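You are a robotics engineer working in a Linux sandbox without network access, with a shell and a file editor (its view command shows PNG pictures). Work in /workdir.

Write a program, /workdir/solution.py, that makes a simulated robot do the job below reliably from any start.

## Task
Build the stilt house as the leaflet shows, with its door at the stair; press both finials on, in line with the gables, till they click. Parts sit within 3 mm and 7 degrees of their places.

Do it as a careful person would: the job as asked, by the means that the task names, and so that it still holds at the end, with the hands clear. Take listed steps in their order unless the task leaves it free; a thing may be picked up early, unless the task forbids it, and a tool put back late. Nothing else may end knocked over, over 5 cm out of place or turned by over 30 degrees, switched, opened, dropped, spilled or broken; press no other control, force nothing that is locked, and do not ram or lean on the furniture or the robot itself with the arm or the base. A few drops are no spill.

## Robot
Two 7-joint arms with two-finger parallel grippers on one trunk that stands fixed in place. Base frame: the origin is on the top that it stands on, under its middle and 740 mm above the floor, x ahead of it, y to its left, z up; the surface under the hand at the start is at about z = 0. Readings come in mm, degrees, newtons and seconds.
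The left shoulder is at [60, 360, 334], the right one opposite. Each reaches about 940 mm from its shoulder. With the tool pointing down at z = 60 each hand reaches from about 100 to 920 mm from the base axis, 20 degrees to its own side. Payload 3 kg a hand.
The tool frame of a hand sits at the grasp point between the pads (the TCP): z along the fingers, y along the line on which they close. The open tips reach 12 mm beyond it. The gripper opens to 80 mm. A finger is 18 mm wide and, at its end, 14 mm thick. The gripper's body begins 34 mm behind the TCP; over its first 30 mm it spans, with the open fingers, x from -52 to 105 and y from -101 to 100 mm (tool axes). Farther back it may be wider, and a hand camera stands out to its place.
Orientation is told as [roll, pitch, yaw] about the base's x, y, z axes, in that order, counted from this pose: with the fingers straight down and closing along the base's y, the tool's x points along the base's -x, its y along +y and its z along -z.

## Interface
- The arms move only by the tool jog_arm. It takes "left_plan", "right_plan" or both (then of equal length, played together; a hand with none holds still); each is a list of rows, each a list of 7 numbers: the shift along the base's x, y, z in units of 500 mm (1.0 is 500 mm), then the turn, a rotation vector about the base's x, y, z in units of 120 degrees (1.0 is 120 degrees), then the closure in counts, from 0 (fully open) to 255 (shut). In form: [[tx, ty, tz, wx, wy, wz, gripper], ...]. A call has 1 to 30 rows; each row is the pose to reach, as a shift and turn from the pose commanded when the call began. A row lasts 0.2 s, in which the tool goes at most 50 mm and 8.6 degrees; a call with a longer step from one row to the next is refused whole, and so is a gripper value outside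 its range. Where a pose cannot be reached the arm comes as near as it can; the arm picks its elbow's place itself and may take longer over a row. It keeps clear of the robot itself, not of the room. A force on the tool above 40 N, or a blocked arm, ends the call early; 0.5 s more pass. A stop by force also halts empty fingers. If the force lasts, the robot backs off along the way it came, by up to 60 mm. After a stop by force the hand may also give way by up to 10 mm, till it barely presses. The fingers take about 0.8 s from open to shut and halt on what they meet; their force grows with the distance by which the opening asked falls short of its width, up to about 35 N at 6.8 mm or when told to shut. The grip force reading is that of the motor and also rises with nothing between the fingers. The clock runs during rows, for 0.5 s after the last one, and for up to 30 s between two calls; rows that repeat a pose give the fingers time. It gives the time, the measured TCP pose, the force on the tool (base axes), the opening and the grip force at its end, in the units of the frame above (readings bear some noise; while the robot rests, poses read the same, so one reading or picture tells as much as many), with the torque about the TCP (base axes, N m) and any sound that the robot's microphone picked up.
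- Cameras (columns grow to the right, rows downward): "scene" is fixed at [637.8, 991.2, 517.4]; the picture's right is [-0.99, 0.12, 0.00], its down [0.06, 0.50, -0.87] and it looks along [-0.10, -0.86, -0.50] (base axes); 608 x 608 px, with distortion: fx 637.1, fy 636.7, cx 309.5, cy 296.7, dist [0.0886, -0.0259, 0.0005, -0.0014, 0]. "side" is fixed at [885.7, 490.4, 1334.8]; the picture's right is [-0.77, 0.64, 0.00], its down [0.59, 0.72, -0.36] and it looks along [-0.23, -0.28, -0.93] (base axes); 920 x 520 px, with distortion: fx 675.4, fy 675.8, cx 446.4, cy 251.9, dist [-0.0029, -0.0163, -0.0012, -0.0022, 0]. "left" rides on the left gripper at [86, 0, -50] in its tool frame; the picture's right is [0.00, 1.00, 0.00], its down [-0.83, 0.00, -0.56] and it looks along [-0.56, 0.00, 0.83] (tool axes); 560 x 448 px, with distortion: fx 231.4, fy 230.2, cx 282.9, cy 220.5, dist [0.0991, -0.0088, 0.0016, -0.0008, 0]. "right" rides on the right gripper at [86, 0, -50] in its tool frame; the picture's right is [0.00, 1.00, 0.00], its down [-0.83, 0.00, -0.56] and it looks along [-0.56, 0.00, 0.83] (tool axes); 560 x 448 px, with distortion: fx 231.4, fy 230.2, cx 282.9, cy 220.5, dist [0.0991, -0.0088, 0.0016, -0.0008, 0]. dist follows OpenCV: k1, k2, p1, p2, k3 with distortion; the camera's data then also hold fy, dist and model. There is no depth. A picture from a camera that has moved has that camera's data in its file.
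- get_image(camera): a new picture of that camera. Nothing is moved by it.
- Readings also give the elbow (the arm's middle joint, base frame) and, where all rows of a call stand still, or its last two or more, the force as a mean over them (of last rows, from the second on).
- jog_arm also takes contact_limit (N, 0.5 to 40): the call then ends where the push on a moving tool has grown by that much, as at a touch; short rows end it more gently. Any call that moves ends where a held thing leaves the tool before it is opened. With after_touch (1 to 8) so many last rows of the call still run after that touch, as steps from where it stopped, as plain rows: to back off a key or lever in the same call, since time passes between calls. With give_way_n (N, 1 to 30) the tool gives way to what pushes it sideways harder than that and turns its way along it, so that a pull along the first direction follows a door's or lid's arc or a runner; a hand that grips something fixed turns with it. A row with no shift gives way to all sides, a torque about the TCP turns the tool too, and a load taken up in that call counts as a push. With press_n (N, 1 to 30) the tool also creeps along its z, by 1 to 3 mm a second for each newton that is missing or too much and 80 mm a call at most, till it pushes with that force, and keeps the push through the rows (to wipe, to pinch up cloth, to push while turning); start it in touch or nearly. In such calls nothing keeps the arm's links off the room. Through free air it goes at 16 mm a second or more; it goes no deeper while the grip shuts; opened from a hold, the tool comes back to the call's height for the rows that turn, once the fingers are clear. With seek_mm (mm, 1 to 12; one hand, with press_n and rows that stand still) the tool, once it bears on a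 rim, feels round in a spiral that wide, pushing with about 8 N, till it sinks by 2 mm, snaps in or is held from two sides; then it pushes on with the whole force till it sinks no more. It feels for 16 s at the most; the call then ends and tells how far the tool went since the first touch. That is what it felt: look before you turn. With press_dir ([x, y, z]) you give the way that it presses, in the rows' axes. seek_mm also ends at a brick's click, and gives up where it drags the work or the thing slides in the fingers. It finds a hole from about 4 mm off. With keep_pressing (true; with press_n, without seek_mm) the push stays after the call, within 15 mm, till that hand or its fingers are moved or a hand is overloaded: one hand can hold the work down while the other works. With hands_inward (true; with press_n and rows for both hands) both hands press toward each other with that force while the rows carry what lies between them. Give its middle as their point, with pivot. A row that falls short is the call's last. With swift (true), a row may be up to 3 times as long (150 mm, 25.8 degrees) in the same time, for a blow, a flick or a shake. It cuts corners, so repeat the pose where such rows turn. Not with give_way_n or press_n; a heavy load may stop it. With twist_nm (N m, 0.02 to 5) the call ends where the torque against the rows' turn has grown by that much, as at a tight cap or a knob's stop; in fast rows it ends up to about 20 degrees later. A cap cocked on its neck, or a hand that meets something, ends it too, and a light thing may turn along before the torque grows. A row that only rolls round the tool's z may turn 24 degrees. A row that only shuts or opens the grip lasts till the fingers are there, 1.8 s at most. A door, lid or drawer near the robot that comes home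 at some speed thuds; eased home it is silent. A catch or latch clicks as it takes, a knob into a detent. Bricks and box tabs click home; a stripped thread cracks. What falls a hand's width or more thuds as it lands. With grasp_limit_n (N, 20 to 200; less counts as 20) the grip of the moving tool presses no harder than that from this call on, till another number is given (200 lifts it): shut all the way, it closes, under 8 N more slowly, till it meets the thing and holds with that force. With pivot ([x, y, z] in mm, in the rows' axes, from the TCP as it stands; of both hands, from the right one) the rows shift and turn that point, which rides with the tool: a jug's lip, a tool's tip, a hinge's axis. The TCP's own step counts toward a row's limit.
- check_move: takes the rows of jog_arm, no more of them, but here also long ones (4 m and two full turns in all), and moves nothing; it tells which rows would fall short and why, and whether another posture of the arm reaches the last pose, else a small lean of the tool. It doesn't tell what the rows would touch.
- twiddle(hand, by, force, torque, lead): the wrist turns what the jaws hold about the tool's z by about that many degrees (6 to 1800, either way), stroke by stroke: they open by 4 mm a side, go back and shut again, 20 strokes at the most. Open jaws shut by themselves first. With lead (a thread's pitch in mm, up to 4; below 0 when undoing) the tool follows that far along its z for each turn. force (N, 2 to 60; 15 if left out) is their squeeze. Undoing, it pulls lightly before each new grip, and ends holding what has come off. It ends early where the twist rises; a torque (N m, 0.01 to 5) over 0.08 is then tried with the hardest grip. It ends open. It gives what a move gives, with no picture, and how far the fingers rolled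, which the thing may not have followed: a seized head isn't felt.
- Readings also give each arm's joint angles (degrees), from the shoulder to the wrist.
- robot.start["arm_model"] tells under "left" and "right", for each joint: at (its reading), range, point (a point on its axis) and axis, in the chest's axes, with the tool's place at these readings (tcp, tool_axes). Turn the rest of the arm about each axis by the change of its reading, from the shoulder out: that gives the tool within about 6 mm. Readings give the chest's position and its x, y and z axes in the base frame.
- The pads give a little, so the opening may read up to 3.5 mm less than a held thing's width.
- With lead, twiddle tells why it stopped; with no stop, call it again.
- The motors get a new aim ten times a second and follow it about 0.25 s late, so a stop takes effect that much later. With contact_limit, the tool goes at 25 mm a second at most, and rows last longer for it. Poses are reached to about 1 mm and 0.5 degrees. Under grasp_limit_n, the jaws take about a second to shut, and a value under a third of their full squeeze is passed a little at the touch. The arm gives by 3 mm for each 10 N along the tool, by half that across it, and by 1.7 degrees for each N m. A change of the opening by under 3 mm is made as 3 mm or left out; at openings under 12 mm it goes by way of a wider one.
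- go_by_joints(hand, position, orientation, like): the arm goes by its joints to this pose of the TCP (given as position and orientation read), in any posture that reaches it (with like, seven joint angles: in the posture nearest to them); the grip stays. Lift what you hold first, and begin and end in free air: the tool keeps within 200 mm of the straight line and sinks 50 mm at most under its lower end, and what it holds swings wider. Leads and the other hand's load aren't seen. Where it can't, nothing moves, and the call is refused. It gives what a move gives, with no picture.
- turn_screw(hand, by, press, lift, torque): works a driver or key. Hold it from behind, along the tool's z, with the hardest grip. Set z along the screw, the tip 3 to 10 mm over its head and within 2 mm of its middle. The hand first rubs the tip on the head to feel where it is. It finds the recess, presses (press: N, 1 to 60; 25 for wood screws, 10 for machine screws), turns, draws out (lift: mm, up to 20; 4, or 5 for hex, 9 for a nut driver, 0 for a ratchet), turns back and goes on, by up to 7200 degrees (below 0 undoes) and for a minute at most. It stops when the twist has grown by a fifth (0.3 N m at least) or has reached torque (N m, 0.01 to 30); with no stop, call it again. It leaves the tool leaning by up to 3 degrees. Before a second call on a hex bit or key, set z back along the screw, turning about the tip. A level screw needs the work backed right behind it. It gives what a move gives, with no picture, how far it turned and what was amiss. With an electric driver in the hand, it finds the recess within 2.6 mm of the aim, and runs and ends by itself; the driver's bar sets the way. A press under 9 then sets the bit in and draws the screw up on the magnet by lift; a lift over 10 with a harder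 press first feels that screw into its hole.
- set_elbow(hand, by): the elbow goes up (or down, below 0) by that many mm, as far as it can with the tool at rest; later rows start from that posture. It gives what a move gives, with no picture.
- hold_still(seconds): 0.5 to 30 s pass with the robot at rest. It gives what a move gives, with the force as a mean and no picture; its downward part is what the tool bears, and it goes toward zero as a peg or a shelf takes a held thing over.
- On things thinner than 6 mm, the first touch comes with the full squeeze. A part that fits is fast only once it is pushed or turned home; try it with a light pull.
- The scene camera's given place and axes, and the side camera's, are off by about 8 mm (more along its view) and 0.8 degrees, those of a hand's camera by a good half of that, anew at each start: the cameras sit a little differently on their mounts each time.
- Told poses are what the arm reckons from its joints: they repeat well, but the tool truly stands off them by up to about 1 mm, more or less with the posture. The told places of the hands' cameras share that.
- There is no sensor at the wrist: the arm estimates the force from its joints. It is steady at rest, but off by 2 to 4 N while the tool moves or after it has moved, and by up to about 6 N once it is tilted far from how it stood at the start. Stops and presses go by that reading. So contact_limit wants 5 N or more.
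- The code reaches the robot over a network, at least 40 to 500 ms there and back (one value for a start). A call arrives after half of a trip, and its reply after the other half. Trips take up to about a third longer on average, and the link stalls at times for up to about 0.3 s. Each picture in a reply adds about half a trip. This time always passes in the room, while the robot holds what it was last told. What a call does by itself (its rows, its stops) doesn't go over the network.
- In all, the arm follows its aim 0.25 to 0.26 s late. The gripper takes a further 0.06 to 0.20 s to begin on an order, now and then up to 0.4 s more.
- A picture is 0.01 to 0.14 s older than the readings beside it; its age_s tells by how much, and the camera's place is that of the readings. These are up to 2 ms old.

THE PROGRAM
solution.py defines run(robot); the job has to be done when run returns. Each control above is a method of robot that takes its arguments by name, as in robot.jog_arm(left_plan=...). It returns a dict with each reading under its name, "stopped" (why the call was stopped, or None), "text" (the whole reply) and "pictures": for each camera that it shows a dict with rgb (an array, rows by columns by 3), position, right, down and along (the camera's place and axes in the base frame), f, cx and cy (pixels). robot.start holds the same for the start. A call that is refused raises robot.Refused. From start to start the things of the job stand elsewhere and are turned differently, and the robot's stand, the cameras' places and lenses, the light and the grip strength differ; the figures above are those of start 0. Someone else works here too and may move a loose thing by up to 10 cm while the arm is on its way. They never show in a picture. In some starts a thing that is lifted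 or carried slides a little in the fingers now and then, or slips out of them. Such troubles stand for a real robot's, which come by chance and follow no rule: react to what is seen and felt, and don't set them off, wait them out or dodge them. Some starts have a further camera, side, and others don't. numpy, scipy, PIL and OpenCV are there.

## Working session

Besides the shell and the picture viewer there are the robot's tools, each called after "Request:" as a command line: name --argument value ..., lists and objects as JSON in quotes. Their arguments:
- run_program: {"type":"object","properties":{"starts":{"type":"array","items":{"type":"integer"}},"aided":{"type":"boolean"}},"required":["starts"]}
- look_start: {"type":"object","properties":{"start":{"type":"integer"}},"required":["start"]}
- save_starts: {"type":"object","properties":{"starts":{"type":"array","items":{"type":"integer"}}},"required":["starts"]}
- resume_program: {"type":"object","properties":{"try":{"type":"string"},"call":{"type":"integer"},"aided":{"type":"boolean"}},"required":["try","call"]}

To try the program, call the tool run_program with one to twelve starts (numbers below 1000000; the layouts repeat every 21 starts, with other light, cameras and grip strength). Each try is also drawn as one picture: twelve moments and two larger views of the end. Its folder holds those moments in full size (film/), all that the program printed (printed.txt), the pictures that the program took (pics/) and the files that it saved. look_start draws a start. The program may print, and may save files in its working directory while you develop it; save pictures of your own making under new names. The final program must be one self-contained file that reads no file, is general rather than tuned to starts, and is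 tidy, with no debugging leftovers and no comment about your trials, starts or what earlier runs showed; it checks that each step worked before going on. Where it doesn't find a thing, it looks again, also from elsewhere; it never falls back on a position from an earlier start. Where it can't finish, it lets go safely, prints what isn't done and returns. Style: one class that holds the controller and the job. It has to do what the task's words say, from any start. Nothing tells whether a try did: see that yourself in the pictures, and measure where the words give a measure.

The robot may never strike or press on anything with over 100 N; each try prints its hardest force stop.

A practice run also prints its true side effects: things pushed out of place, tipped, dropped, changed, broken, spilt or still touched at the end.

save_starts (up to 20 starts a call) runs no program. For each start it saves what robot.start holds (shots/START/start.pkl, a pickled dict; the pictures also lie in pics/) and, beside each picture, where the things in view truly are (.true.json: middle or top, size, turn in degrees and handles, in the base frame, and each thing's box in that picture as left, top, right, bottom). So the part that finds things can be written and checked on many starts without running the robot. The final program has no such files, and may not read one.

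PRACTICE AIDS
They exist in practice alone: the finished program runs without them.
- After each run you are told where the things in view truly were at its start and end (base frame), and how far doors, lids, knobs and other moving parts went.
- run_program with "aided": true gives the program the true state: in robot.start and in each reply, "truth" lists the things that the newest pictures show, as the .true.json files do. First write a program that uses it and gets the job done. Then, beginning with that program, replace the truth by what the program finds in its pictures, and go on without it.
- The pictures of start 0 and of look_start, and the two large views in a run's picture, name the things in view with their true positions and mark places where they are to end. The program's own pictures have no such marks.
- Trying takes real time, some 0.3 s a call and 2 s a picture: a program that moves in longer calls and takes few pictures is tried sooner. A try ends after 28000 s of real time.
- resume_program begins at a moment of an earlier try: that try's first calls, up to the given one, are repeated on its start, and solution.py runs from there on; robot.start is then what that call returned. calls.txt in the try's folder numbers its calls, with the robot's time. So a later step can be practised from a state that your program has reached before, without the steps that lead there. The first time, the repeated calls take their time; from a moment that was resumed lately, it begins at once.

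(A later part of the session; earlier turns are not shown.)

Request:
run_program --starts '[264,265,266,267,268,269,270,271,272,273,274,275]'

```text
start 264: the program ran to its end; ended at 987 s after 458 calls; force stops 0; side effects: none; picture: runs/062_start264/film.png
truly, at the start (base frame, mm): garden board middle [561.0, 109.0, 9.0], turned -83.0 degrees; stilt middle [592.0, -245.0, 42.0], turned 90.0 degrees; stilt middle [544.0, -245.0, 42.0], turned 90.0 degrees; stilt middle [496.0, -245.0, 42.0], turned 90.0 degrees; stilt middle [448.0, -245.0, 42.0], turned 90.0 degrees; house floor middle [649.0, 366.0, 18.0], turned -20.0 degrees; window wall middle [558.0, -110.0, 37.0], turned 90.0 degrees; door wall middle [613.0, -110.0, 37.0], turned 90.0 degrees; gable middle [503.0, -110.0, 58.0], turned 90.0 degrees; gable middle [448.0, -110.0, 58.0], turned 90.0 degrees; tiled stair middle [673.0, 578.0, 29.0], turned -141.0 degrees; model jar middle [547.0, 533.0, 17.0], turned -144.0 degrees; house roof middle [464.0, 315.0, 45.0], turned 89.0 degrees; crossed finial middle [260.0, 481.0, 8.0], turned -63.0 degrees; crossed finial middle [329.0, 377.0, 8.0], turned -157.0 degrees; leaflet middle [207.0, 31.0, 133.0], turned 97.0 degrees
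truly, at the end (base frame, mm): garden board middle [562.0, 109.0, 9.0], turned -83.0 degrees; stilt middle [600.0, 159.0, 42.0], turned 97.0 degrees; stilt middle [611.0, 71.0, 42.0], turned 97.0 degrees; stilt middle [559.0, 154.0, 42.0], turned 97.0 degrees; stilt middle [570.0, 66.0, 41.0], turned 97.0 degrees; house floor middle [585.0, 112.0, 84.0], turned -83.0 degrees; window wall middle [620.0, 117.0, 95.0], turned 97.0 degrees; door wall middle [549.0, 108.0, 95.0], turned 97.0 degrees; gable middle [577.0, 172.0, 116.0], turned -173.0 degrees; gable middle [592.0, 53.0, 116.0], turned 7.0 degrees; tiled stair middle [509.0, 103.0, 42.0], turned -83.0 degrees; model jar middle [506.0, 55.0, 30.0], turned -131.0 degrees; house roof middle [585.0, 112.0, 151.0], turned -83.0 degrees; crossed finial middle [577.0, 168.0, 205.0], turned 98.0 degrees; crossed finial middle [592.0, 55.0, 205.0], turned -83.0 degrees

start 265: the program ran to its end; ended at 964 s after 444 calls; force stops 0; side effects: none; picture: runs/062_start265/film.png
truly, at the start (base frame, mm): garden board middle [511.0, 95.0, 9.0], turned 88.0 degrees; stilt middle [592.0, -245.0, 42.0], turned 90.0 degrees; stilt middle [544.0, -245.0, 42.0], turned 90.0 degrees; stilt middle [496.0, -245.0, 42.0], turned 90.0 degrees; stilt middle [448.0, -245.0, 42.0], turned 90.0 degrees; house floor middle [664.0, 320.0, 18.0], turned 142.0 degrees; window wall middle [558.0, -110.0, 37.0], turned 90.0 degrees; door wall middle [613.0, -110.0, 37.0], turned 90.0 degrees; gable middle [503.0, -110.0, 58.0], turned 90.0 degrees; gable middle [448.0, -110.0, 58.0], turned 90.0 degrees; tiled stair middle [691.0, 533.0, 29.0], turned 42.0 degrees; model jar middle [392.0, 469.0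, 17.0], turned 106.0 degrees; house roof middle [471.0, 334.0, 45.0], turned -133.0 degrees; crossed finial middle [249.0, 334.0, 8.0], turned 151.0 degrees; crossed finial middle [447.0, 477.0, 8.0], turned 53.0 degrees; leaflet middle [237.0, 70.0, 133.0], turned 91.0 degrees
truly, at the end (base frame, mm): garden board middle [512.0, 95.0, 9.0], turned 88.0 degrees; stilt middle [466.0, 52.0, 42.0], turned -93.0 degrees; stilt middle [470.0, 140.0, 41.0], turned 88.0 degrees; stilt middle [508.0, 50.0, 42.0], turned 87.0 degrees; stilt middle [512.0, 138.0, 42.0], turned -92.0 degrees; house floor middle [489.0, 95.0, 84.0], turned 87.0 degrees; window wall middle [454.0, 97.0, 95.0], turned 87.0 degrees; door wall middle [525.0, 93.0, 95.0], turned 87.0 degrees; gable middle [486.0, 35.0, 116.0], turned -3.0 degrees; gable middle [492.0, 154.0, 116.0], turned 177.0 degrees; tiled stair middle [566.0, 93.0, 42.0], turned 87.0 degrees; model jar middle [576.0, 139.0, 30.0], turned -24.0 degrees; house roof middle [489.0, 96.0, 151.0], turned 87.0 degrees; crossed finial middle [492.0, 152.0, 205.0], turned 87.0 degrees; crossed finial middle [486.0, 39.0, 205.0], turned -94.0 degrees

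start 266: the program ran to its end; ended at 779 s after 425 calls; force stops 0; side effects: none; picture: runs/062_start266/film.png
truly, at the start (base frame, mm): garden board middle [634.0, 82.0, 9.0], turned 3.0 degrees; stilt middle [592.0, -245.0, 42.0], turned 90.0 degrees; stilt middle [544.0, -245.0, 42.0], turned 90.0 degrees; stilt middle [496.0, -245.0, 42.0], turned 90.0 degrees; stilt middle [448.0, -245.0, 42.0], turned 90.0 degrees; house floor middle [630.0, 421.0, 18.0], turned 31.0 degrees; window wall middle [558.0, -110.0, 37.0], turned 90.0 degrees; door wall middle [613.0, -110.0, 37.0], turned 90.0 degrees; gable middle [503.0, -110.0, 58.0], turned 90.0 degrees; gable middle [448.0, -110.0, 58.0], turned 90.0 degrees; tiled stair middle [286.0, 453.0, 29.0], turned 15.0 degrees; model jar middle [632.0, 225.0, 17.0], turned -90.0 degrees; house roof middle [460.0, 315.0, 45.0], turned 87.0 degrees; crossed finial middle [486.0, 136.0, 8.0], turned 171.0 degrees; crossed finial middle [302.0, 376.0, 8.0], turned 39.0 degrees; leaflet middle [231.0, 73.0, 133.0], turned 100.0 degrees
truly, at the end (base frame, mm): garden board middle [635.0, 82.0, 9.0], turned 3.0 degrees; stilt middle [589.0, 124.0, 42.0], turned 93.0 degrees; stilt middle [677.0, 128.0, 41.0], turned -87.0 degrees; stilt middle [591.0, 82.0, 42.0], turned -177.0 degrees; stilt middle [679.0, 86.0, 42.0], turned -177.0 degrees; house floor middle [634.0, 105.0, 84.0], turned 3.0 degrees; window wall middle [633.0, 141.0, 95.0], turned -177.0 degrees; door wall middle [636.0, 70.0, 95.0], turned -177.0 degrees; gable middle [575.0, 102.0, 116.0], turned 93.0 degrees; gable middle [693.0, 108.0, 116.0], turned 93.0 degrees; tiled stair middle [637.0, 29.0, 42.0],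 turned 3.0 degrees; model jar middle [685.0, 22.0, 30.0], turned 101.0 degrees; house roof middle [635.0, 105.0, 151.0], turned 3.0 degrees; crossed finial middle [578.0, 103.0, 205.0], turned -177.0 degrees; crossed finial middle [692.0, 108.0, 205.0], turned 3.0 degrees

start 267: the program ran to its end; ended at 863 s after 437 calls; force stops 0; side effects: none; picture: runs/062_start267/film.png
truly, at the start (base frame, mm): garden board middle [551.0, 65.0, 9.0], turned 5.0 degrees; stilt middle [592.0, -245.0, 42.0], turned 90.0 degrees; stilt middle [544.0, -245.0, 42.0], turned 90.0 degrees; stilt middle [496.0, -245.0, 42.0], turned 90.0 degrees; stilt middle [448.0, -245.0, 42.0], turned 90.0 degrees; house floor middle [656.0, 509.0, 18.0], turned -84.0 degrees; window wall middle [558.0, -110.0, 37.0], turned 90.0 degrees; door wall middle [613.0, -110.0, 37.0], turned 90.0 degrees; gable middle [503.0, -110.0, 58.0], turned 90.0 degrees; gable middle [448.0, -110.0, 58.0], turned 90.0 degrees; tiled stair middle [713.0, 342.0, 29.0], turned 80.0 degrees; model jar middle [283.0, 291.0, 17.0], turned -135.0 degrees; house roof middle [574.0, 317.0, 45.0], turned 87.0 degrees; crossed finial middle [411.0, 478.0, 8.0], turned 3.0 degrees; crossed finial middle [234.0, 442.0, 8.0], turned -28.0 degrees; leaflet middle [246.0, -2.0, 133.0], turned 86.0 degrees
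truly, at the end (base frame, mm): garden board middle [553.0, 66.0, 9.0], turned 5.0 degrees; stilt middle [505.0, 105.0, 42.0], turned 95.0 degrees; stilt middle [593.0, 114.0, 41.0], turned 95.0 degrees; stilt middle [509.0, 64.0, 42.0], turned -175.0 degrees; stilt middle [596.0, 72.0, 42.0], turned -175.0 degrees; house floor middle [551.0, 89.0, 84.0], turned 6.0 degrees; window wall middle [547.0, 124.0, 95.0], turned -174.0 degrees; door wall middle [554.0, 53.0, 95.0], turned 6.0 degrees; gable middle [492.0, 83.0, 116.0], turned 96.0 degrees; gable middle [610.0, 95.0, 116.0], turned 96.0 degrees; tiled stair middle [558.0, 13.0, 42.0], turned 5.0 degrees; model jar middle [606.0, 8.0, 30.0], turned 120.0 degrees; house roof middle [552.0, 89.0, 151.0], turned 6.0 degrees; crossed finial middle [495.0, 83.0, 205.0], turned -174.0 degrees; crossed finial middle [608.0, 94.0, 205.0], turned 6.0 degrees
Trying again: the floor is not where it was.

start 268: the program ran to its end; ended at 1000 s after 457 calls; force stops 0; side effects: none; picture: runs/062_start268/film.png
truly, at the start (base frame, mm): garden board middle [523.0, 101.0, 9.0], turned -170.0 degrees; stilt middle [592.0, -245.0, 42.0], turned 90.0 degrees; stilt middle [544.0, -245.0, 42.0], turned 90.0 degrees; stilt middle [496.0, -245.0, 42.0], turned 90.0 degrees; stilt middle [448.0, -245.0, 42.0], turned 90.0 degrees; house floor middle [646.0, 445.0, 18.0], turned 126.0 degrees; window wall middle [558.0, -110.0, 37.0], turned 90.0 degrees; door wall middle [613.0, -110.0, 37.0], turned 90.0 degrees; gable middle [503.0, -110.0, 58.0], turned 90.0 degrees; gable middle [448.0, -110.0, 58.0], turned 90.0 degrees; tiled stair middle [518.0, 477.0, 29.0], turned -134.0 degrees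; model jar middle [452.0, 537.0, 17.0], turned -107.0 degrees; house roof middle [461.0, 349.0, 45.0], turned 89.0 degrees; crossed finial middle [305.0, 371.0, 8.0], turned -137.0 degrees; crossed finial middle [632.0, 265.0, 8.0], turned 71.0 degrees; leaflet middle [274.0, 113.0, 133.0], turned 89.0 degrees
truly, at the end (base frame, mm): garden board middle [524.0, 101.0, 9.0], turned -171.0 degrees; stilt middle [574.0, 64.0, 41.0], turned -81.0 degrees; stilt middle [488.0, 50.0, 42.0], turned 99.0 degrees; stilt middle [568.0, 106.0, 42.0], turned -171.0 degrees; stilt middle [481.0, 92.0, 42.0], turned -171.0 degrees; house floor middle [528.0, 78.0, 84.0], turned -171.0 degrees; window wall middle [534.0, 43.0, 95.0], turned 9.0 degrees; door wall middle [522.0, 113.0, 95.0], turned -171.0 degrees; gable middle [587.0, 88.0, 116.0], turned 99.0 degrees; gable middle [469.0, 68.0, 116.0], turned 99.0 degrees; tiled stair middle [515.0, 154.0, 42.0], turned -171.0 degrees; model jar middle [468.0, 154.0, 30.0], turned -138.0 degrees; house roof middle [529.0, 78.0, 151.0], turned 9.0 degrees; crossed finial middle [473.0, 69.0, 205.0], turned -171.0 degrees; crossed finial middle [585.0, 87.0, 205.0], turned 9.0 degrees
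Trying again: the floor is not felt where it was seen.

start 269: the program ran to its end; ended at 877 s after 447 calls; force stops 0; side effects: none; picture: runs/062_start269/film.png
truly, at the start (base frame, mm): garden board middle [620.0, 81.0, 9.0], turned 165.0 degrees; stilt middle [592.0, -245.0, 42.0], turned 90.0 degrees; stilt middle [544.0, -245.0, 42.0], turned 90.0 degrees; stilt middle [496.0, -245.0, 42.0], turned 90.0 degrees; stilt middle [448.0, -245.0, 42.0], turned 90.0 degrees; house floor middle [616.0, 313.0, 18.0], turned -168.0 degrees; window wall middle [558.0, -110.0, 37.0], turned 90.0 degrees; door wall middle [613.0, -110.0, 37.0], turned 90.0 degrees; gable middle [503.0, -110.0, 58.0], turned 90.0 degrees; gable middle [448.0, -110.0, 58.0], turned 90.0 degrees; tiled stair middle [420.0, 472.0, 29.0], turned -97.0 degrees; model jar middle [527.0, 510.0, 17.0], turned 175.0 degrees; house roof middle [433.0, 312.0, 45.0], turned -61.0 degrees; crossed finial middle [588.0, 428.0, 8.0], turned 48.0 degrees; crossed finial middle [429.0, 118.0, 8.0], turned -87.0 degrees
truly, at the end (base frame, mm): garden board middle [621.0, 81.0, 9.0], turned 165.0 degrees; stilt middle [652.0, 26.0, 41.0], turned 75.0 degrees; stilt middle [567.0, 50.0, 42.0], turned 75.0 degrees; stilt middle [663.0, 67.0, 42.0], turned 164.0 degrees; stilt middle [578.0, 91.0, 41.0], turned 165.0 degrees; house floor middle [615.0, 59.0, 84.0], turned 165.0 degrees; window wall middle [606.0, 25.0, 95.0], turned 165.0 degrees; door wall middle [625.0, 93.0, 95.0], turned -15.0 degrees; gable middle [672.0, 43.0, 116.0], turned 75.0 degrees; gable middle [558.0, 74.0, 116.0], turned 75.0 degrees; tiled stair middle [635.0, 132.0, 42.0], turned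 164.0 degrees; model jar middle [593.0, 153.0, 30.0], turned 104.0 degrees; house roof middle [615.0, 59.0, 151.0], turned -15.0 degrees; crossed finial middle [670.0, 44.0, 205.0], turned -15.0 degrees; crossed finial middle [560.0, 74.0, 205.0], turned 165.0 degrees

start 270: the program ran to its end; ended at 945 s after 512 calls; force stops 0; side effects: none; picture: runs/062_start270/film.png
truly, at the start (base frame, mm): garden board middle [486.0, 65.0, 9.0], turned 3.0 degrees; stilt middle [592.0, -245.0, 42.0], turned 90.0 degrees; stilt middle [544.0, -245.0, 42.0], turned 90.0 degrees; stilt middle [496.0, -245.0, 42.0], turned 90.0 degrees; stilt middle [448.0, -245.0, 42.0], turned 90.0 degrees; house floor middle [541.0, 288.0, 18.0], turned -34.0 degrees; window wall middle [558.0, -110.0, 37.0], turned 90.0 degrees; door wall middle [613.0, -110.0, 37.0], turned 90.0 degrees; gable middle [503.0, -110.0, 58.0], turned 90.0 degrees; gable middle [448.0, -110.0, 58.0], turned 90.0 degrees; tiled stair middle [482.0, 536.0, 29.0], turned -102.0 degrees; model jar middle [407.0, 294.0, 17.0], turned 41.0 degrees; house roof middle [624.0, 500.0, 45.0], turned -65.0 degrees; crossed finial middle [337.0, 382.0, 8.0], turned -103.0 degrees; crossed finial middle [260.0, 453.0, 8.0], turned -148.0 degrees
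truly, at the end (base frame, mm): garden board middle [487.0, 66.0, 9.0], turned 3.0 degrees; stilt middle [441.0, 107.0, 42.0], turned 93.0 degrees; stilt middle [529.0, 112.0, 41.0], turned 93.0 degrees; stilt middle [443.0, 65.0, 42.0], turned 3.0 degrees; stilt middle [531.0, 70.0, 42.0], turned -177.0 degrees; house floor middle [486.0, 89.0, 84.0], turned 3.0 degrees; window wall middle [484.0, 125.0, 95.0], turned -177.0 degrees; door wall middle [488.0, 54.0, 95.0], turned 3.0 degrees; gable middle [426.0, 86.0, 116.0], turned 93.0 degrees; gable middle [545.0, 92.0, 116.0], turned 93.0 degrees; tiled stair middle [491.0, 13.0, 42.0], turned 3.0 degrees; model jar middle [538.0, 6.0, 30.0], turned -118.0 degrees; house roof middle [486.0, 89.0, 151.0], turned 3.0 degrees; crossed finial middle [429.0, 86.0, 205.0], turned -177.0 degrees; crossed finial middle [543.0, 92.0, 205.0], turned 3.0 degrees
Trying again: the stilt has left the fingers.

start 271: the program ran to its end; ended at 1448 s after 610 calls; force stops 0; side effects: none; picture: runs/062_start271/film.png
truly, at the start (base frame, mm): garden board middle [452.0, 136.0, 9.0], turned 11.0 degrees; stilt middle [492.0, -195.0, 42.0], turned 90.0 degrees; stilt middle [444.0, -195.0, 42.0], turned 90.0 degrees; stilt middle [396.0, -195.0, 42.0], turned 90.0 degrees; stilt middle [348.0, -195.0, 42.0], turned 90.0 degrees; house floor middle [513.0, 345.0, 18.0], turned 96.0 degrees; window wall middle [458.0, -60.0, 37.0], turned 90.0 degrees; door wall middle [513.0, -60.0, 37.0], turned 90.0 degrees; gable middle [403.0, -60.0, 58.0], turned 90.0 degrees; gable middle [348.0, -60.0, 58.0], turned 90.0 degrees; tiled stair middle [547.0, 595.0, 29.0], turned -131.0 degrees;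 model jar middle [167.0, 576.0, 17.0], turned -120.0 degrees; house roof middle [369.0, 382.0, 45.0], turned -102.0 degrees; crossed finial middle [499.0, 507.0, 8.0], turned -16.0 degrees; crossed finial middle [222.0, 344.0, 8.0], turned 18.0 degrees; leaflet middle [207.0, 48.0, 133.0], turned 92.0 degrees
truly, at the end (base frame, mm): garden board middle [452.0, 136.0, 9.0], turned 11.0 degrees; stilt middle [400.0, 170.0, 42.0], turned -169.0 degrees; stilt middle [487.0, 188.0, 42.0], turned -169.0 degrees; stilt middle [408.0, 129.0, 42.0], turned -169.0 degrees; stilt middle [495.0, 146.0, 41.0], turned 11.0 degrees; house floor middle [448.0, 158.0, 84.0], turned -169.0 degrees; window wall middle [441.0, 193.0, 95.0], turned -169.0 degrees; door wall middle [455.0, 123.0, 95.0], turned -169.0 degrees; gable middle [390.0, 146.0, 116.0], turned 101.0 degrees; gable middle [506.0, 169.0, 116.0], turned 101.0 degrees; tiled stair middle [462.0, 83.0, 42.0], turned 11.0 degrees; model jar middle [510.0, 85.0, 30.0], turned 73.0 degrees; house roof middle [449.0, 158.0, 151.0], turned -169.0 degrees; crossed finial middle [393.0, 147.0, 205.0], turned -169.0 degrees; crossed finial middle [505.0, 169.0, 205.0], turned 11.0 degrees
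Trying again: the stilt has left the fingers.
Trying again: the stilt has left the fingers.
Trying again: the stair has slid too far in the fingers.
Trying again: the finial may have been laid down askew.

start 272: the program ran to its end; ended at 853 s after 432 calls; force stops 0; side effects: none; picture: runs/062_start272/film.png
truly, at the start (base frame, mm): garden board middle [557.0, 94.0, 9.0], turned 80.0 degrees; stilt middle [592.0, -245.0, 42.0], turned 90.0 degrees; stilt middle [544.0, -245.0, 42.0], turned 90.0 degrees; stilt middle [496.0, -245.0, 42.0], turned 90.0 degrees; stilt middle [448.0, -245.0, 42.0], turned 90.0 degrees; house floor middle [646.0, 300.0, 18.0], turned 27.0 degrees; window wall middle [558.0, -110.0, 37.0], turned 90.0 degrees; door wall middle [613.0, -110.0, 37.0], turned 90.0 degrees; gable middle [503.0, -110.0, 58.0], turned 90.0 degrees; gable middle [448.0, -110.0, 58.0], turned 90.0 degrees; tiled stair middle [671.0, 521.0, 29.0], turned -2.0 degrees; model jar middle [367.0, 478.0, 17.0], turned -84.0 degrees; house roof middle [469.0, 336.0, 45.0], turned 86.0 degrees; crossed finial middle [519.0, 512.0, 8.0], turned 58.0 degrees; crossed finial middle [633.0, 435.0, 8.0], turned -29.0 degrees; leaflet middle [242.0, 156.0, 133.0], turned 86.0 degrees
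truly, at the end (base frame, mm): garden board middle [557.0, 94.0, 9.0], turned 80.0 degrees; stilt middle [507.0, 58.0, 42.0], turned -100.0 degrees; stilt middle [522.0, 145.0, 42.0], turned -100.0 degrees; stilt middle [548.0, 51.0, 42.0], turned 80.0 degrees; stilt middle [563.0, 138.0, 42.0], turned -100.0 degrees; house floor middle [535.0, 98.0, 84.0], turned -99.0 degrees; window wall middle [500.0, 103.0, 95.0], turned 81.0 degrees; door wall middle [570.0, 92.0, 95.0], turned 81.0 degrees; gable middle [526.0, 39.0, 116.0], turned -9.0 degrees; gable middle [545.0, 157.0, 116.0], turned 171.0 degrees; tiled stair middle [610.0, 85.0, 42.0], turned 80.0 degrees; model jar middle [626.0, 130.0, 30.0], turned 148.0 degrees; house roof middle [535.0, 98.0, 151.0], turned -99.0 degrees; crossed finial middle [545.0, 155.0, 205.0], turned 81.0 degrees; crossed finial middle [526.0, 42.0, 205.0], turned -100.0 degrees; leaflet middle [242.0, 156.0, 133.0], turned 86.0 degrees

start 273: the program ran to its end; ended at 899 s after 454 calls; force stops 0; side effects: none; picture: runs/062_start273/film.png
truly, at the start (base frame, mm): garden board middle [557.0, 97.0, 9.0], turned -162.0 degrees; stilt middle [592.0, -245.0, 42.0], turned 90.0 degrees; stilt middle [544.0, -245.0, 42.0], turned 90.0 degrees; stilt middle [496.0, -245.0, 42.0], turned 90.0 degrees; stilt middle [448.0, -245.0, 42.0], turned 90.0 degrees; house floor middle [618.0, 347.0, 18.0], turned 59.0 degrees; window wall middle [558.0, -110.0, 37.0], turned 90.0 degrees; door wall middle [613.0, -110.0, 37.0], turned 90.0 degrees; gable middle [503.0, -110.0, 58.0], turned 90.0 degrees; gable middle [448.0, -110.0, 58.0], turned 90.0 degrees; tiled stair middle [703.0, 481.0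, 29.0], turned 53.0 degrees; model jar middle [622.0, 570.0, 17.0], turned -62.0 degrees; house roof middle [447.0, 314.0, 45.0], turned 90.0 degrees; crossed finial middle [426.0, 436.0, 8.0], turned -115.0 degrees; crossed finial middle [316.0, 353.0, 8.0], turned 172.0 degrees
truly, at the end (base frame, mm): garden board middle [557.0, 97.0, 9.0], turned -161.0 degrees; stilt middle [613.0, 69.0, 41.0], turned 109.0 degrees; stilt middle [530.0, 41.0, 42.0], turned 108.0 degrees; stilt middle [600.0, 109.0, 42.0], turned 19.0 degrees; stilt middle [516.0, 81.0, 42.0], turned 19.0 degrees; house floor middle [565.0, 75.0, 84.0], turned 19.0 degrees; window wall middle [577.0, 42.0, 95.0], turned 19.0 degrees; door wall middle [554.0, 109.0, 95.0], turned 19.0 degrees; gable middle [622.0, 94.0, 116.0], turned 109.0 degrees; gable middle [508.0, 56.0, 116.0], turned 108.0 degrees; tiled stair middle [540.0, 147.0, 42.0], turned -162.0 degrees; model jar middle [493.0, 141.0, 30.0], turned -102.0 degrees; house roof middle [566.0, 75.0, 151.0], turned 19.0 degrees; crossed finial middle [620.0, 93.0, 205.0], turned 19.0 degrees; crossed finial middle [512.0, 57.0, 205.0], turned -162.0 degrees
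Trying again: the finial is not where it was.

start 274: the program ran to its end; ended at 910 s after 424 calls; force stops 0; side effects: none; picture: runs/062_start274/film.png
truly, at the start (base frame, mm): garden board middle [519.0, 75.0, 9.0], turned -91.0 degrees; stilt middle [592.0, -245.0, 42.0], turned 90.0 degrees; stilt middle [544.0, -245.0, 42.0], turned 90.0 degrees; stilt middle [496.0, -245.0, 42.0], turned 90.0 degrees; stilt middle [448.0, -245.0, 42.0], turned 90.0 degrees; house floor middle [644.0, 275.0, 18.0], turned -1.0 degrees; window wall middle [558.0, -110.0, 37.0], turned 90.0 degrees; door wall middle [613.0, -110.0, 37.0], turned 90.0 degrees; gable middle [503.0, -110.0, 58.0], turned 90.0 degrees; gable middle [448.0, -110.0, 58.0], turned 90.0 degrees; tiled stair middle [446.0, 569.0, 29.0], turned 52.0 degrees; model jar middle [324.0, 386.0, 17.0], turned -50.0 degrees; house roof middle [464.0, 355.0, 45.0], turned 79.0 degrees; crossed finial middle [638.0, 508.0, 8.0], turned 103.0 degrees; crossed finial middle [324.0, 461.0, 8.0], turned -37.0 degrees
truly, at the end (base frame, mm): garden board middle [519.0, 75.0, 9.0], turned -91.0 degrees; stilt middle [564.0, 118.0, 42.0], turned 90.0 degrees; stilt middle [563.0, 30.0, 41.0], turned -91.0 degrees; stilt middle [521.0, 119.0, 42.0], turned 89.0 degrees; stilt middle [521.0, 31.0, 42.0], turned 90.0 degrees; house floor middle [542.0, 75.0, 84.0], turned -90.0 degrees; window wall middle [578.0, 75.0, 95.0], turned 90.0 degrees; door wall middle [507.0, 75.0, 95.0], turned 90.0 degrees; gable middle [543.0, 134.0, 116.0], turned -180.0 degrees; gable middle [543.0, 15.0, 116.0], turned 0.0 degrees; tiled stair middle [465.0, 75.0, 42.0], turned -90.0 degrees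; model jar middle [457.0, 29.0, 30.0], turned 4.0 degrees; house roof middle [543.0, 74.0, 151.0], turned -90.0 degrees; crossed finial middle [543.0, 131.0, 205.0], turned 90.0 degrees; crossed finial middle [543.0, 17.0, 205.0], turned -91.0 degrees

start 275: the program ran to its end; ended at 1681 s after 785 calls; force stops 0; side effects: none; picture: runs/062_start275/film.png
truly, at the start (base frame, mm): garden board middle [596.0, 84.0, 9.0], turned -177.0 degrees; stilt middle [592.0, -245.0, 42.0], turned 90.0 degrees; stilt middle [544.0, -245.0, 42.0], turned 90.0 degrees; stilt middle [496.0, -245.0, 42.0], turned 90.0 degrees; stilt middle [448.0, -245.0, 42.0], turned 90.0 degrees; house floor middle [454.0, 576.0, 18.0], turned -166.0 degrees; window wall middle [558.0, -110.0, 37.0], turned 90.0 degrees; door wall middle [613.0, -110.0, 37.0], turned 90.0 degrees; gable middle [503.0, -110.0, 58.0], turned 90.0 degrees; gable middle [448.0, -110.0, 58.0], turned 90.0 degrees; tiled stair middle [680.0, 506.0, 29.0], turned -171.0 degrees; model jar middle [328.0, 324.0, 17.0], turned -153.0 degrees; house roof middle [488.0, 315.0, 45.0], turned -12.0 degrees; crossed finial middle [683.0, 262.0, 8.0], turned 32.0 degrees; crossed finial middle [658.0, 414.0, 8.0], turned -72.0 degrees; leaflet middle [213.0, 33.0, 133.0], turned 94.0 degrees
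truly, at the end (base frame, mm): garden board middle [596.0, 84.0, 9.0], turned -177.0 degrees; stilt middle [642.0, 42.0, 42.0], turned 92.0 degrees; stilt middle [554.0, 38.0, 42.0], turned -87.0 degrees; stilt middle [640.0, 84.0, 42.0], turned -178.0 degrees; stilt middle [552.0, 80.0, 42.0], turned -178.0 degrees; house floor middle [597.0, 61.0, 84.0], turned -177.0 degrees; window wall middle [599.0, 26.0, 95.0], turned -177.0 degrees; door wall middle [595.0, 97.0, 95.0], turned -177.0 degrees; gable middle [358.0, -263.0, 3.0], turned 0.0 degrees; gable middle [656.0, 64.0, 116.0], turned 92.0 degrees; tiled stair middle [680.0, 506.0, 29.0], turned -171.0 degrees; model jar middle [328.0, 324.0, 17.0], turned -153.0 degrees; house roof middle [488.0, 315.0, 45.0], turned -12.0 degrees; crossed finial middle [683.0, 262.0, 8.0], turned 32.0 degrees; crossed finial middle [658.0, 414.0, 8.0], turned -72.0 degrees
Trying again: the stilt has left the fingers.
Trying again: the stilt may have been laid down askew.
Trying again: the door wall has left the fingers.
Trying again: the door wall is not seen in its seat.
Trying again: the gable does not go in.
Trying again: the gable does not go in.
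Trying again: the gable does not go in.
Trying again: the gable is not seen in its seat.
Trying again: the gable is not where it was.
Trying again: the gable cannot be gripped.
Trying again: the gable cannot be gripped.
Trying again: the gable cannot be gripped.
Trying again: the gable cannot be gripped.
Not done, since the gable cannot be gripped. Not in place: gable, jar, stair, roof, finial, finial.
```

```bash
cd /workdir; cmp solution.py /tmp/final_062.py && echo "solution.py = final_062"; ls runs/062_start275/film; wc -l runs/062_start275/calls.txt; ls runs/062_start275/pics | wc -l
```

```text
solution.py = final_062
00_0s.png
01_51s.png
02_104s.png
03_150s.png
04_242s.png
05_351s.png
06_578s.png
07_806s.png
08_1001s.png
09_1174s.png
10_1448s.png
11_1681s.png
785 runs/062_start275/calls.txt
418
```

View /workdir/runs/062_start275/film.png

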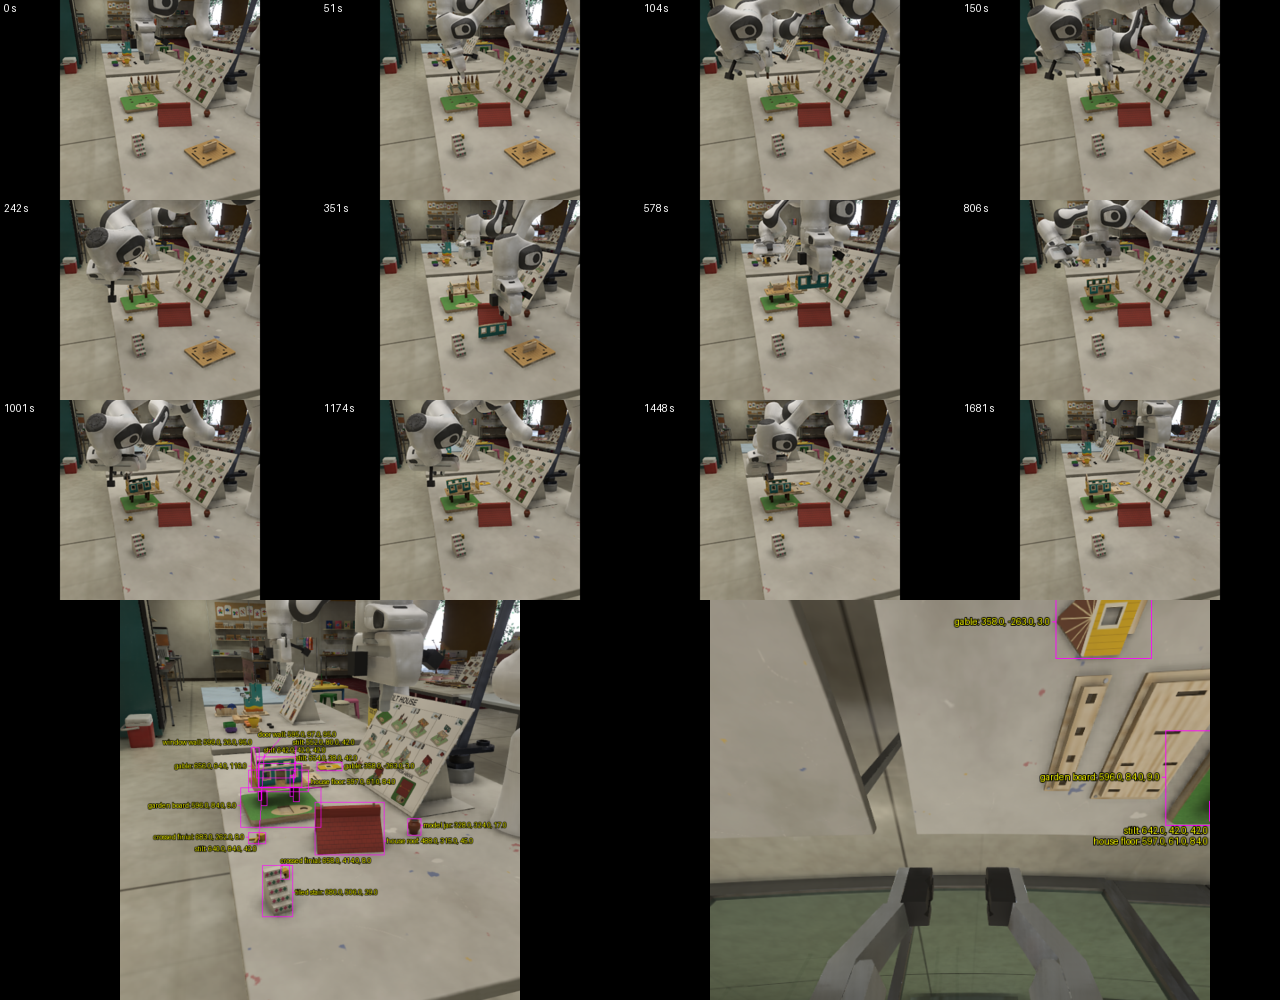

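View /workdir/runs/062_start271/film.png

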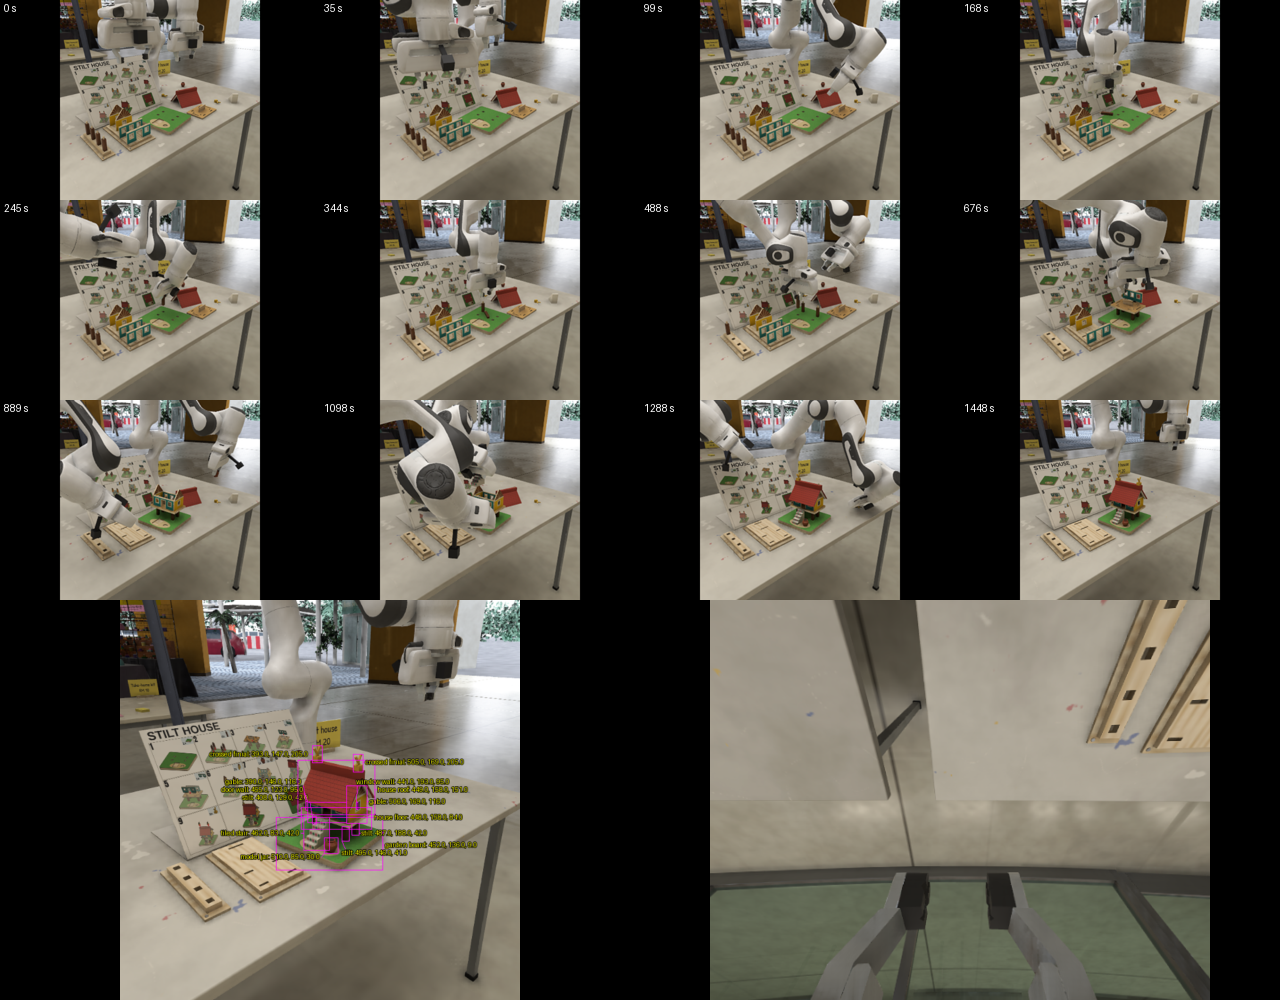

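```bash
cd /workdir; cat > /tmp/chk.py <<'E'
import numpy as np
# order: board, 4 stilts, floor, window wall, door wall, 2 gables, stair, jar, roof, 2 finials; x y turn
D={264:"562 109 -83 600 159 97 611 71 97 559 154 97 570 66 97 585 112 -83 620 117 97 549 108 97 577 172 -173 592 53 7 509 103 -83 506 55 0 585 112 -83 577 168 98 592 55 -83",
265:"512 95 88 466 52 -93 470 140 88 508 50 87 512 138 -92 489 95 87 454 97 87 525 93 87 486 35 -3 492 154 177 566 93 87 576 139 0 489 96 87 492 152 87 486 39 -94",
266:"635 82 3 589 124 93 677 128 -87 591 82 -177 679 86 -177 634 105 3 633 141 -177 636 70 -177 575 102 93 693 108 93 637 29 3 685 22 0 635 105 3 578 103 -177 692 108 3",
267:"553 66 5 505 105 95 593 114 95 509 64 -175 596 72 -175 551 89 6 547 124 -174 554 53 6 492 83 96 610 95 96 558 13 5 606 8 0 552 89 6 495 83 -174 608 94 6",
268:"524 101 -171 574 64 -81 488 50 99 568 106 -171 481 92 -171 528 78 -171 534 43 9 522 113 -171 587 88 99 469 68 99 515 154 -171 468 154 0 529 78 9 473 69 -171 585 87 9",
269:"621 81 165 652 26 75 567 50 75 663 67 164 578 91 165 615 59 165 606 25 165 625 93 -15 672 43 75 558 74 75 635 132 164 593 153 0 615 59 -15 670 44 -15 560 74 165",
270:"487 66 3 441 107 93 529 112 93 443 65 3 531 70 -177 486 89 3 484 125 -177 488 54 3 426 86 93 545 92 93 491 13 3 538 6 0 486 89 3 429 86 -177 543 92 3",
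271:"452 136 11 400 170 -169 487 188 -169 408 129 -169 495 146 11 448 158 -169 441 193 -169 455 123 -169 390 146 101 506 169 101 462 83 11 510 85 0 449 158 -169 393 147 -169 505 169 11",
272:"557 94 80 507 58 -100 522 145 -100 548 51 80 563 138 -100 535 98 -99 500 103 81 570 92 81 526 39 -9 545 157 171 610 85 80 626 130 0 535 98 -99 545 155 81 526 42 -100",
273:"557 97 -161 613 69 109 530 41 108 600 109 19 516 81 19 565 75 19 577 42 19 554 109 19 622 94 109 508 56 108 540 147 -162 493 141 0 566 75 19 620 93 19 512 57 -162",
274:"519 75 -91 564 118 90 563 30 -91 521 119 89 521 31 90 542 75 -90 578 75 90 507 75 90 543 134 -180 543 15 0 465 75 -90 457 29 0 543 74 -90 543 131 90 543 17 -91"}
st=[(x,y) for x in(-44,44) for y in(2,44)]
S=[(st,0,90)]*4+[([(0,23)],0,180),([(0,58.5)],0,180),([(0,-12.5)],0,180)]+[([(-59.5,23),(59.5,23)],90,180)]*2+[([(0,-53.5)],0,360),([(47,-62)],0,0),([(0,23)],0,180)]+[([(-57,23),(57,23)],0,180)]*2
for s,t in D.items():
    A=np.array(t.split(),float).reshape(-1,3); b=A[0]; d=[];a=[]
    for p,(P,yaw,m) in zip(A[1:],S):
        z=complex(*(p-b)[:2])*np.exp(-1j*np.radians(b[2])); d.append(min(abs(z-complex(*q)) for q in P)); a.append(m and abs((p[2]-b[2]-yaw+m/2)%m-m/2))
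    print(s,'worst %.1f mm %.0f deg'%(max(d),max(a)))
E
python /tmp/chk.py; cmp solution.py /tmp/final_062.py && echo same; grep -c -E "open\(|pickle|truth|import os|exec\(|harness" solution.py; grep -c "^class " solution.py
```

```text
264 worst 1.3 mm 1 deg
265 worst 1.6 mm 2 deg
266 worst 1.5 mm 0 deg
267 worst 1.2 mm 1 deg
268 worst 1.7 mm 0 deg
269 worst 1.4 mm 1 deg
270 worst 1.3 mm 0 deg
271 worst 1.5 mm 0 deg
272 worst 2.0 mm 1 deg
273 worst 1.8 mm 1 deg
274 worst 2.1 mm 1 deg
same
0
1
```

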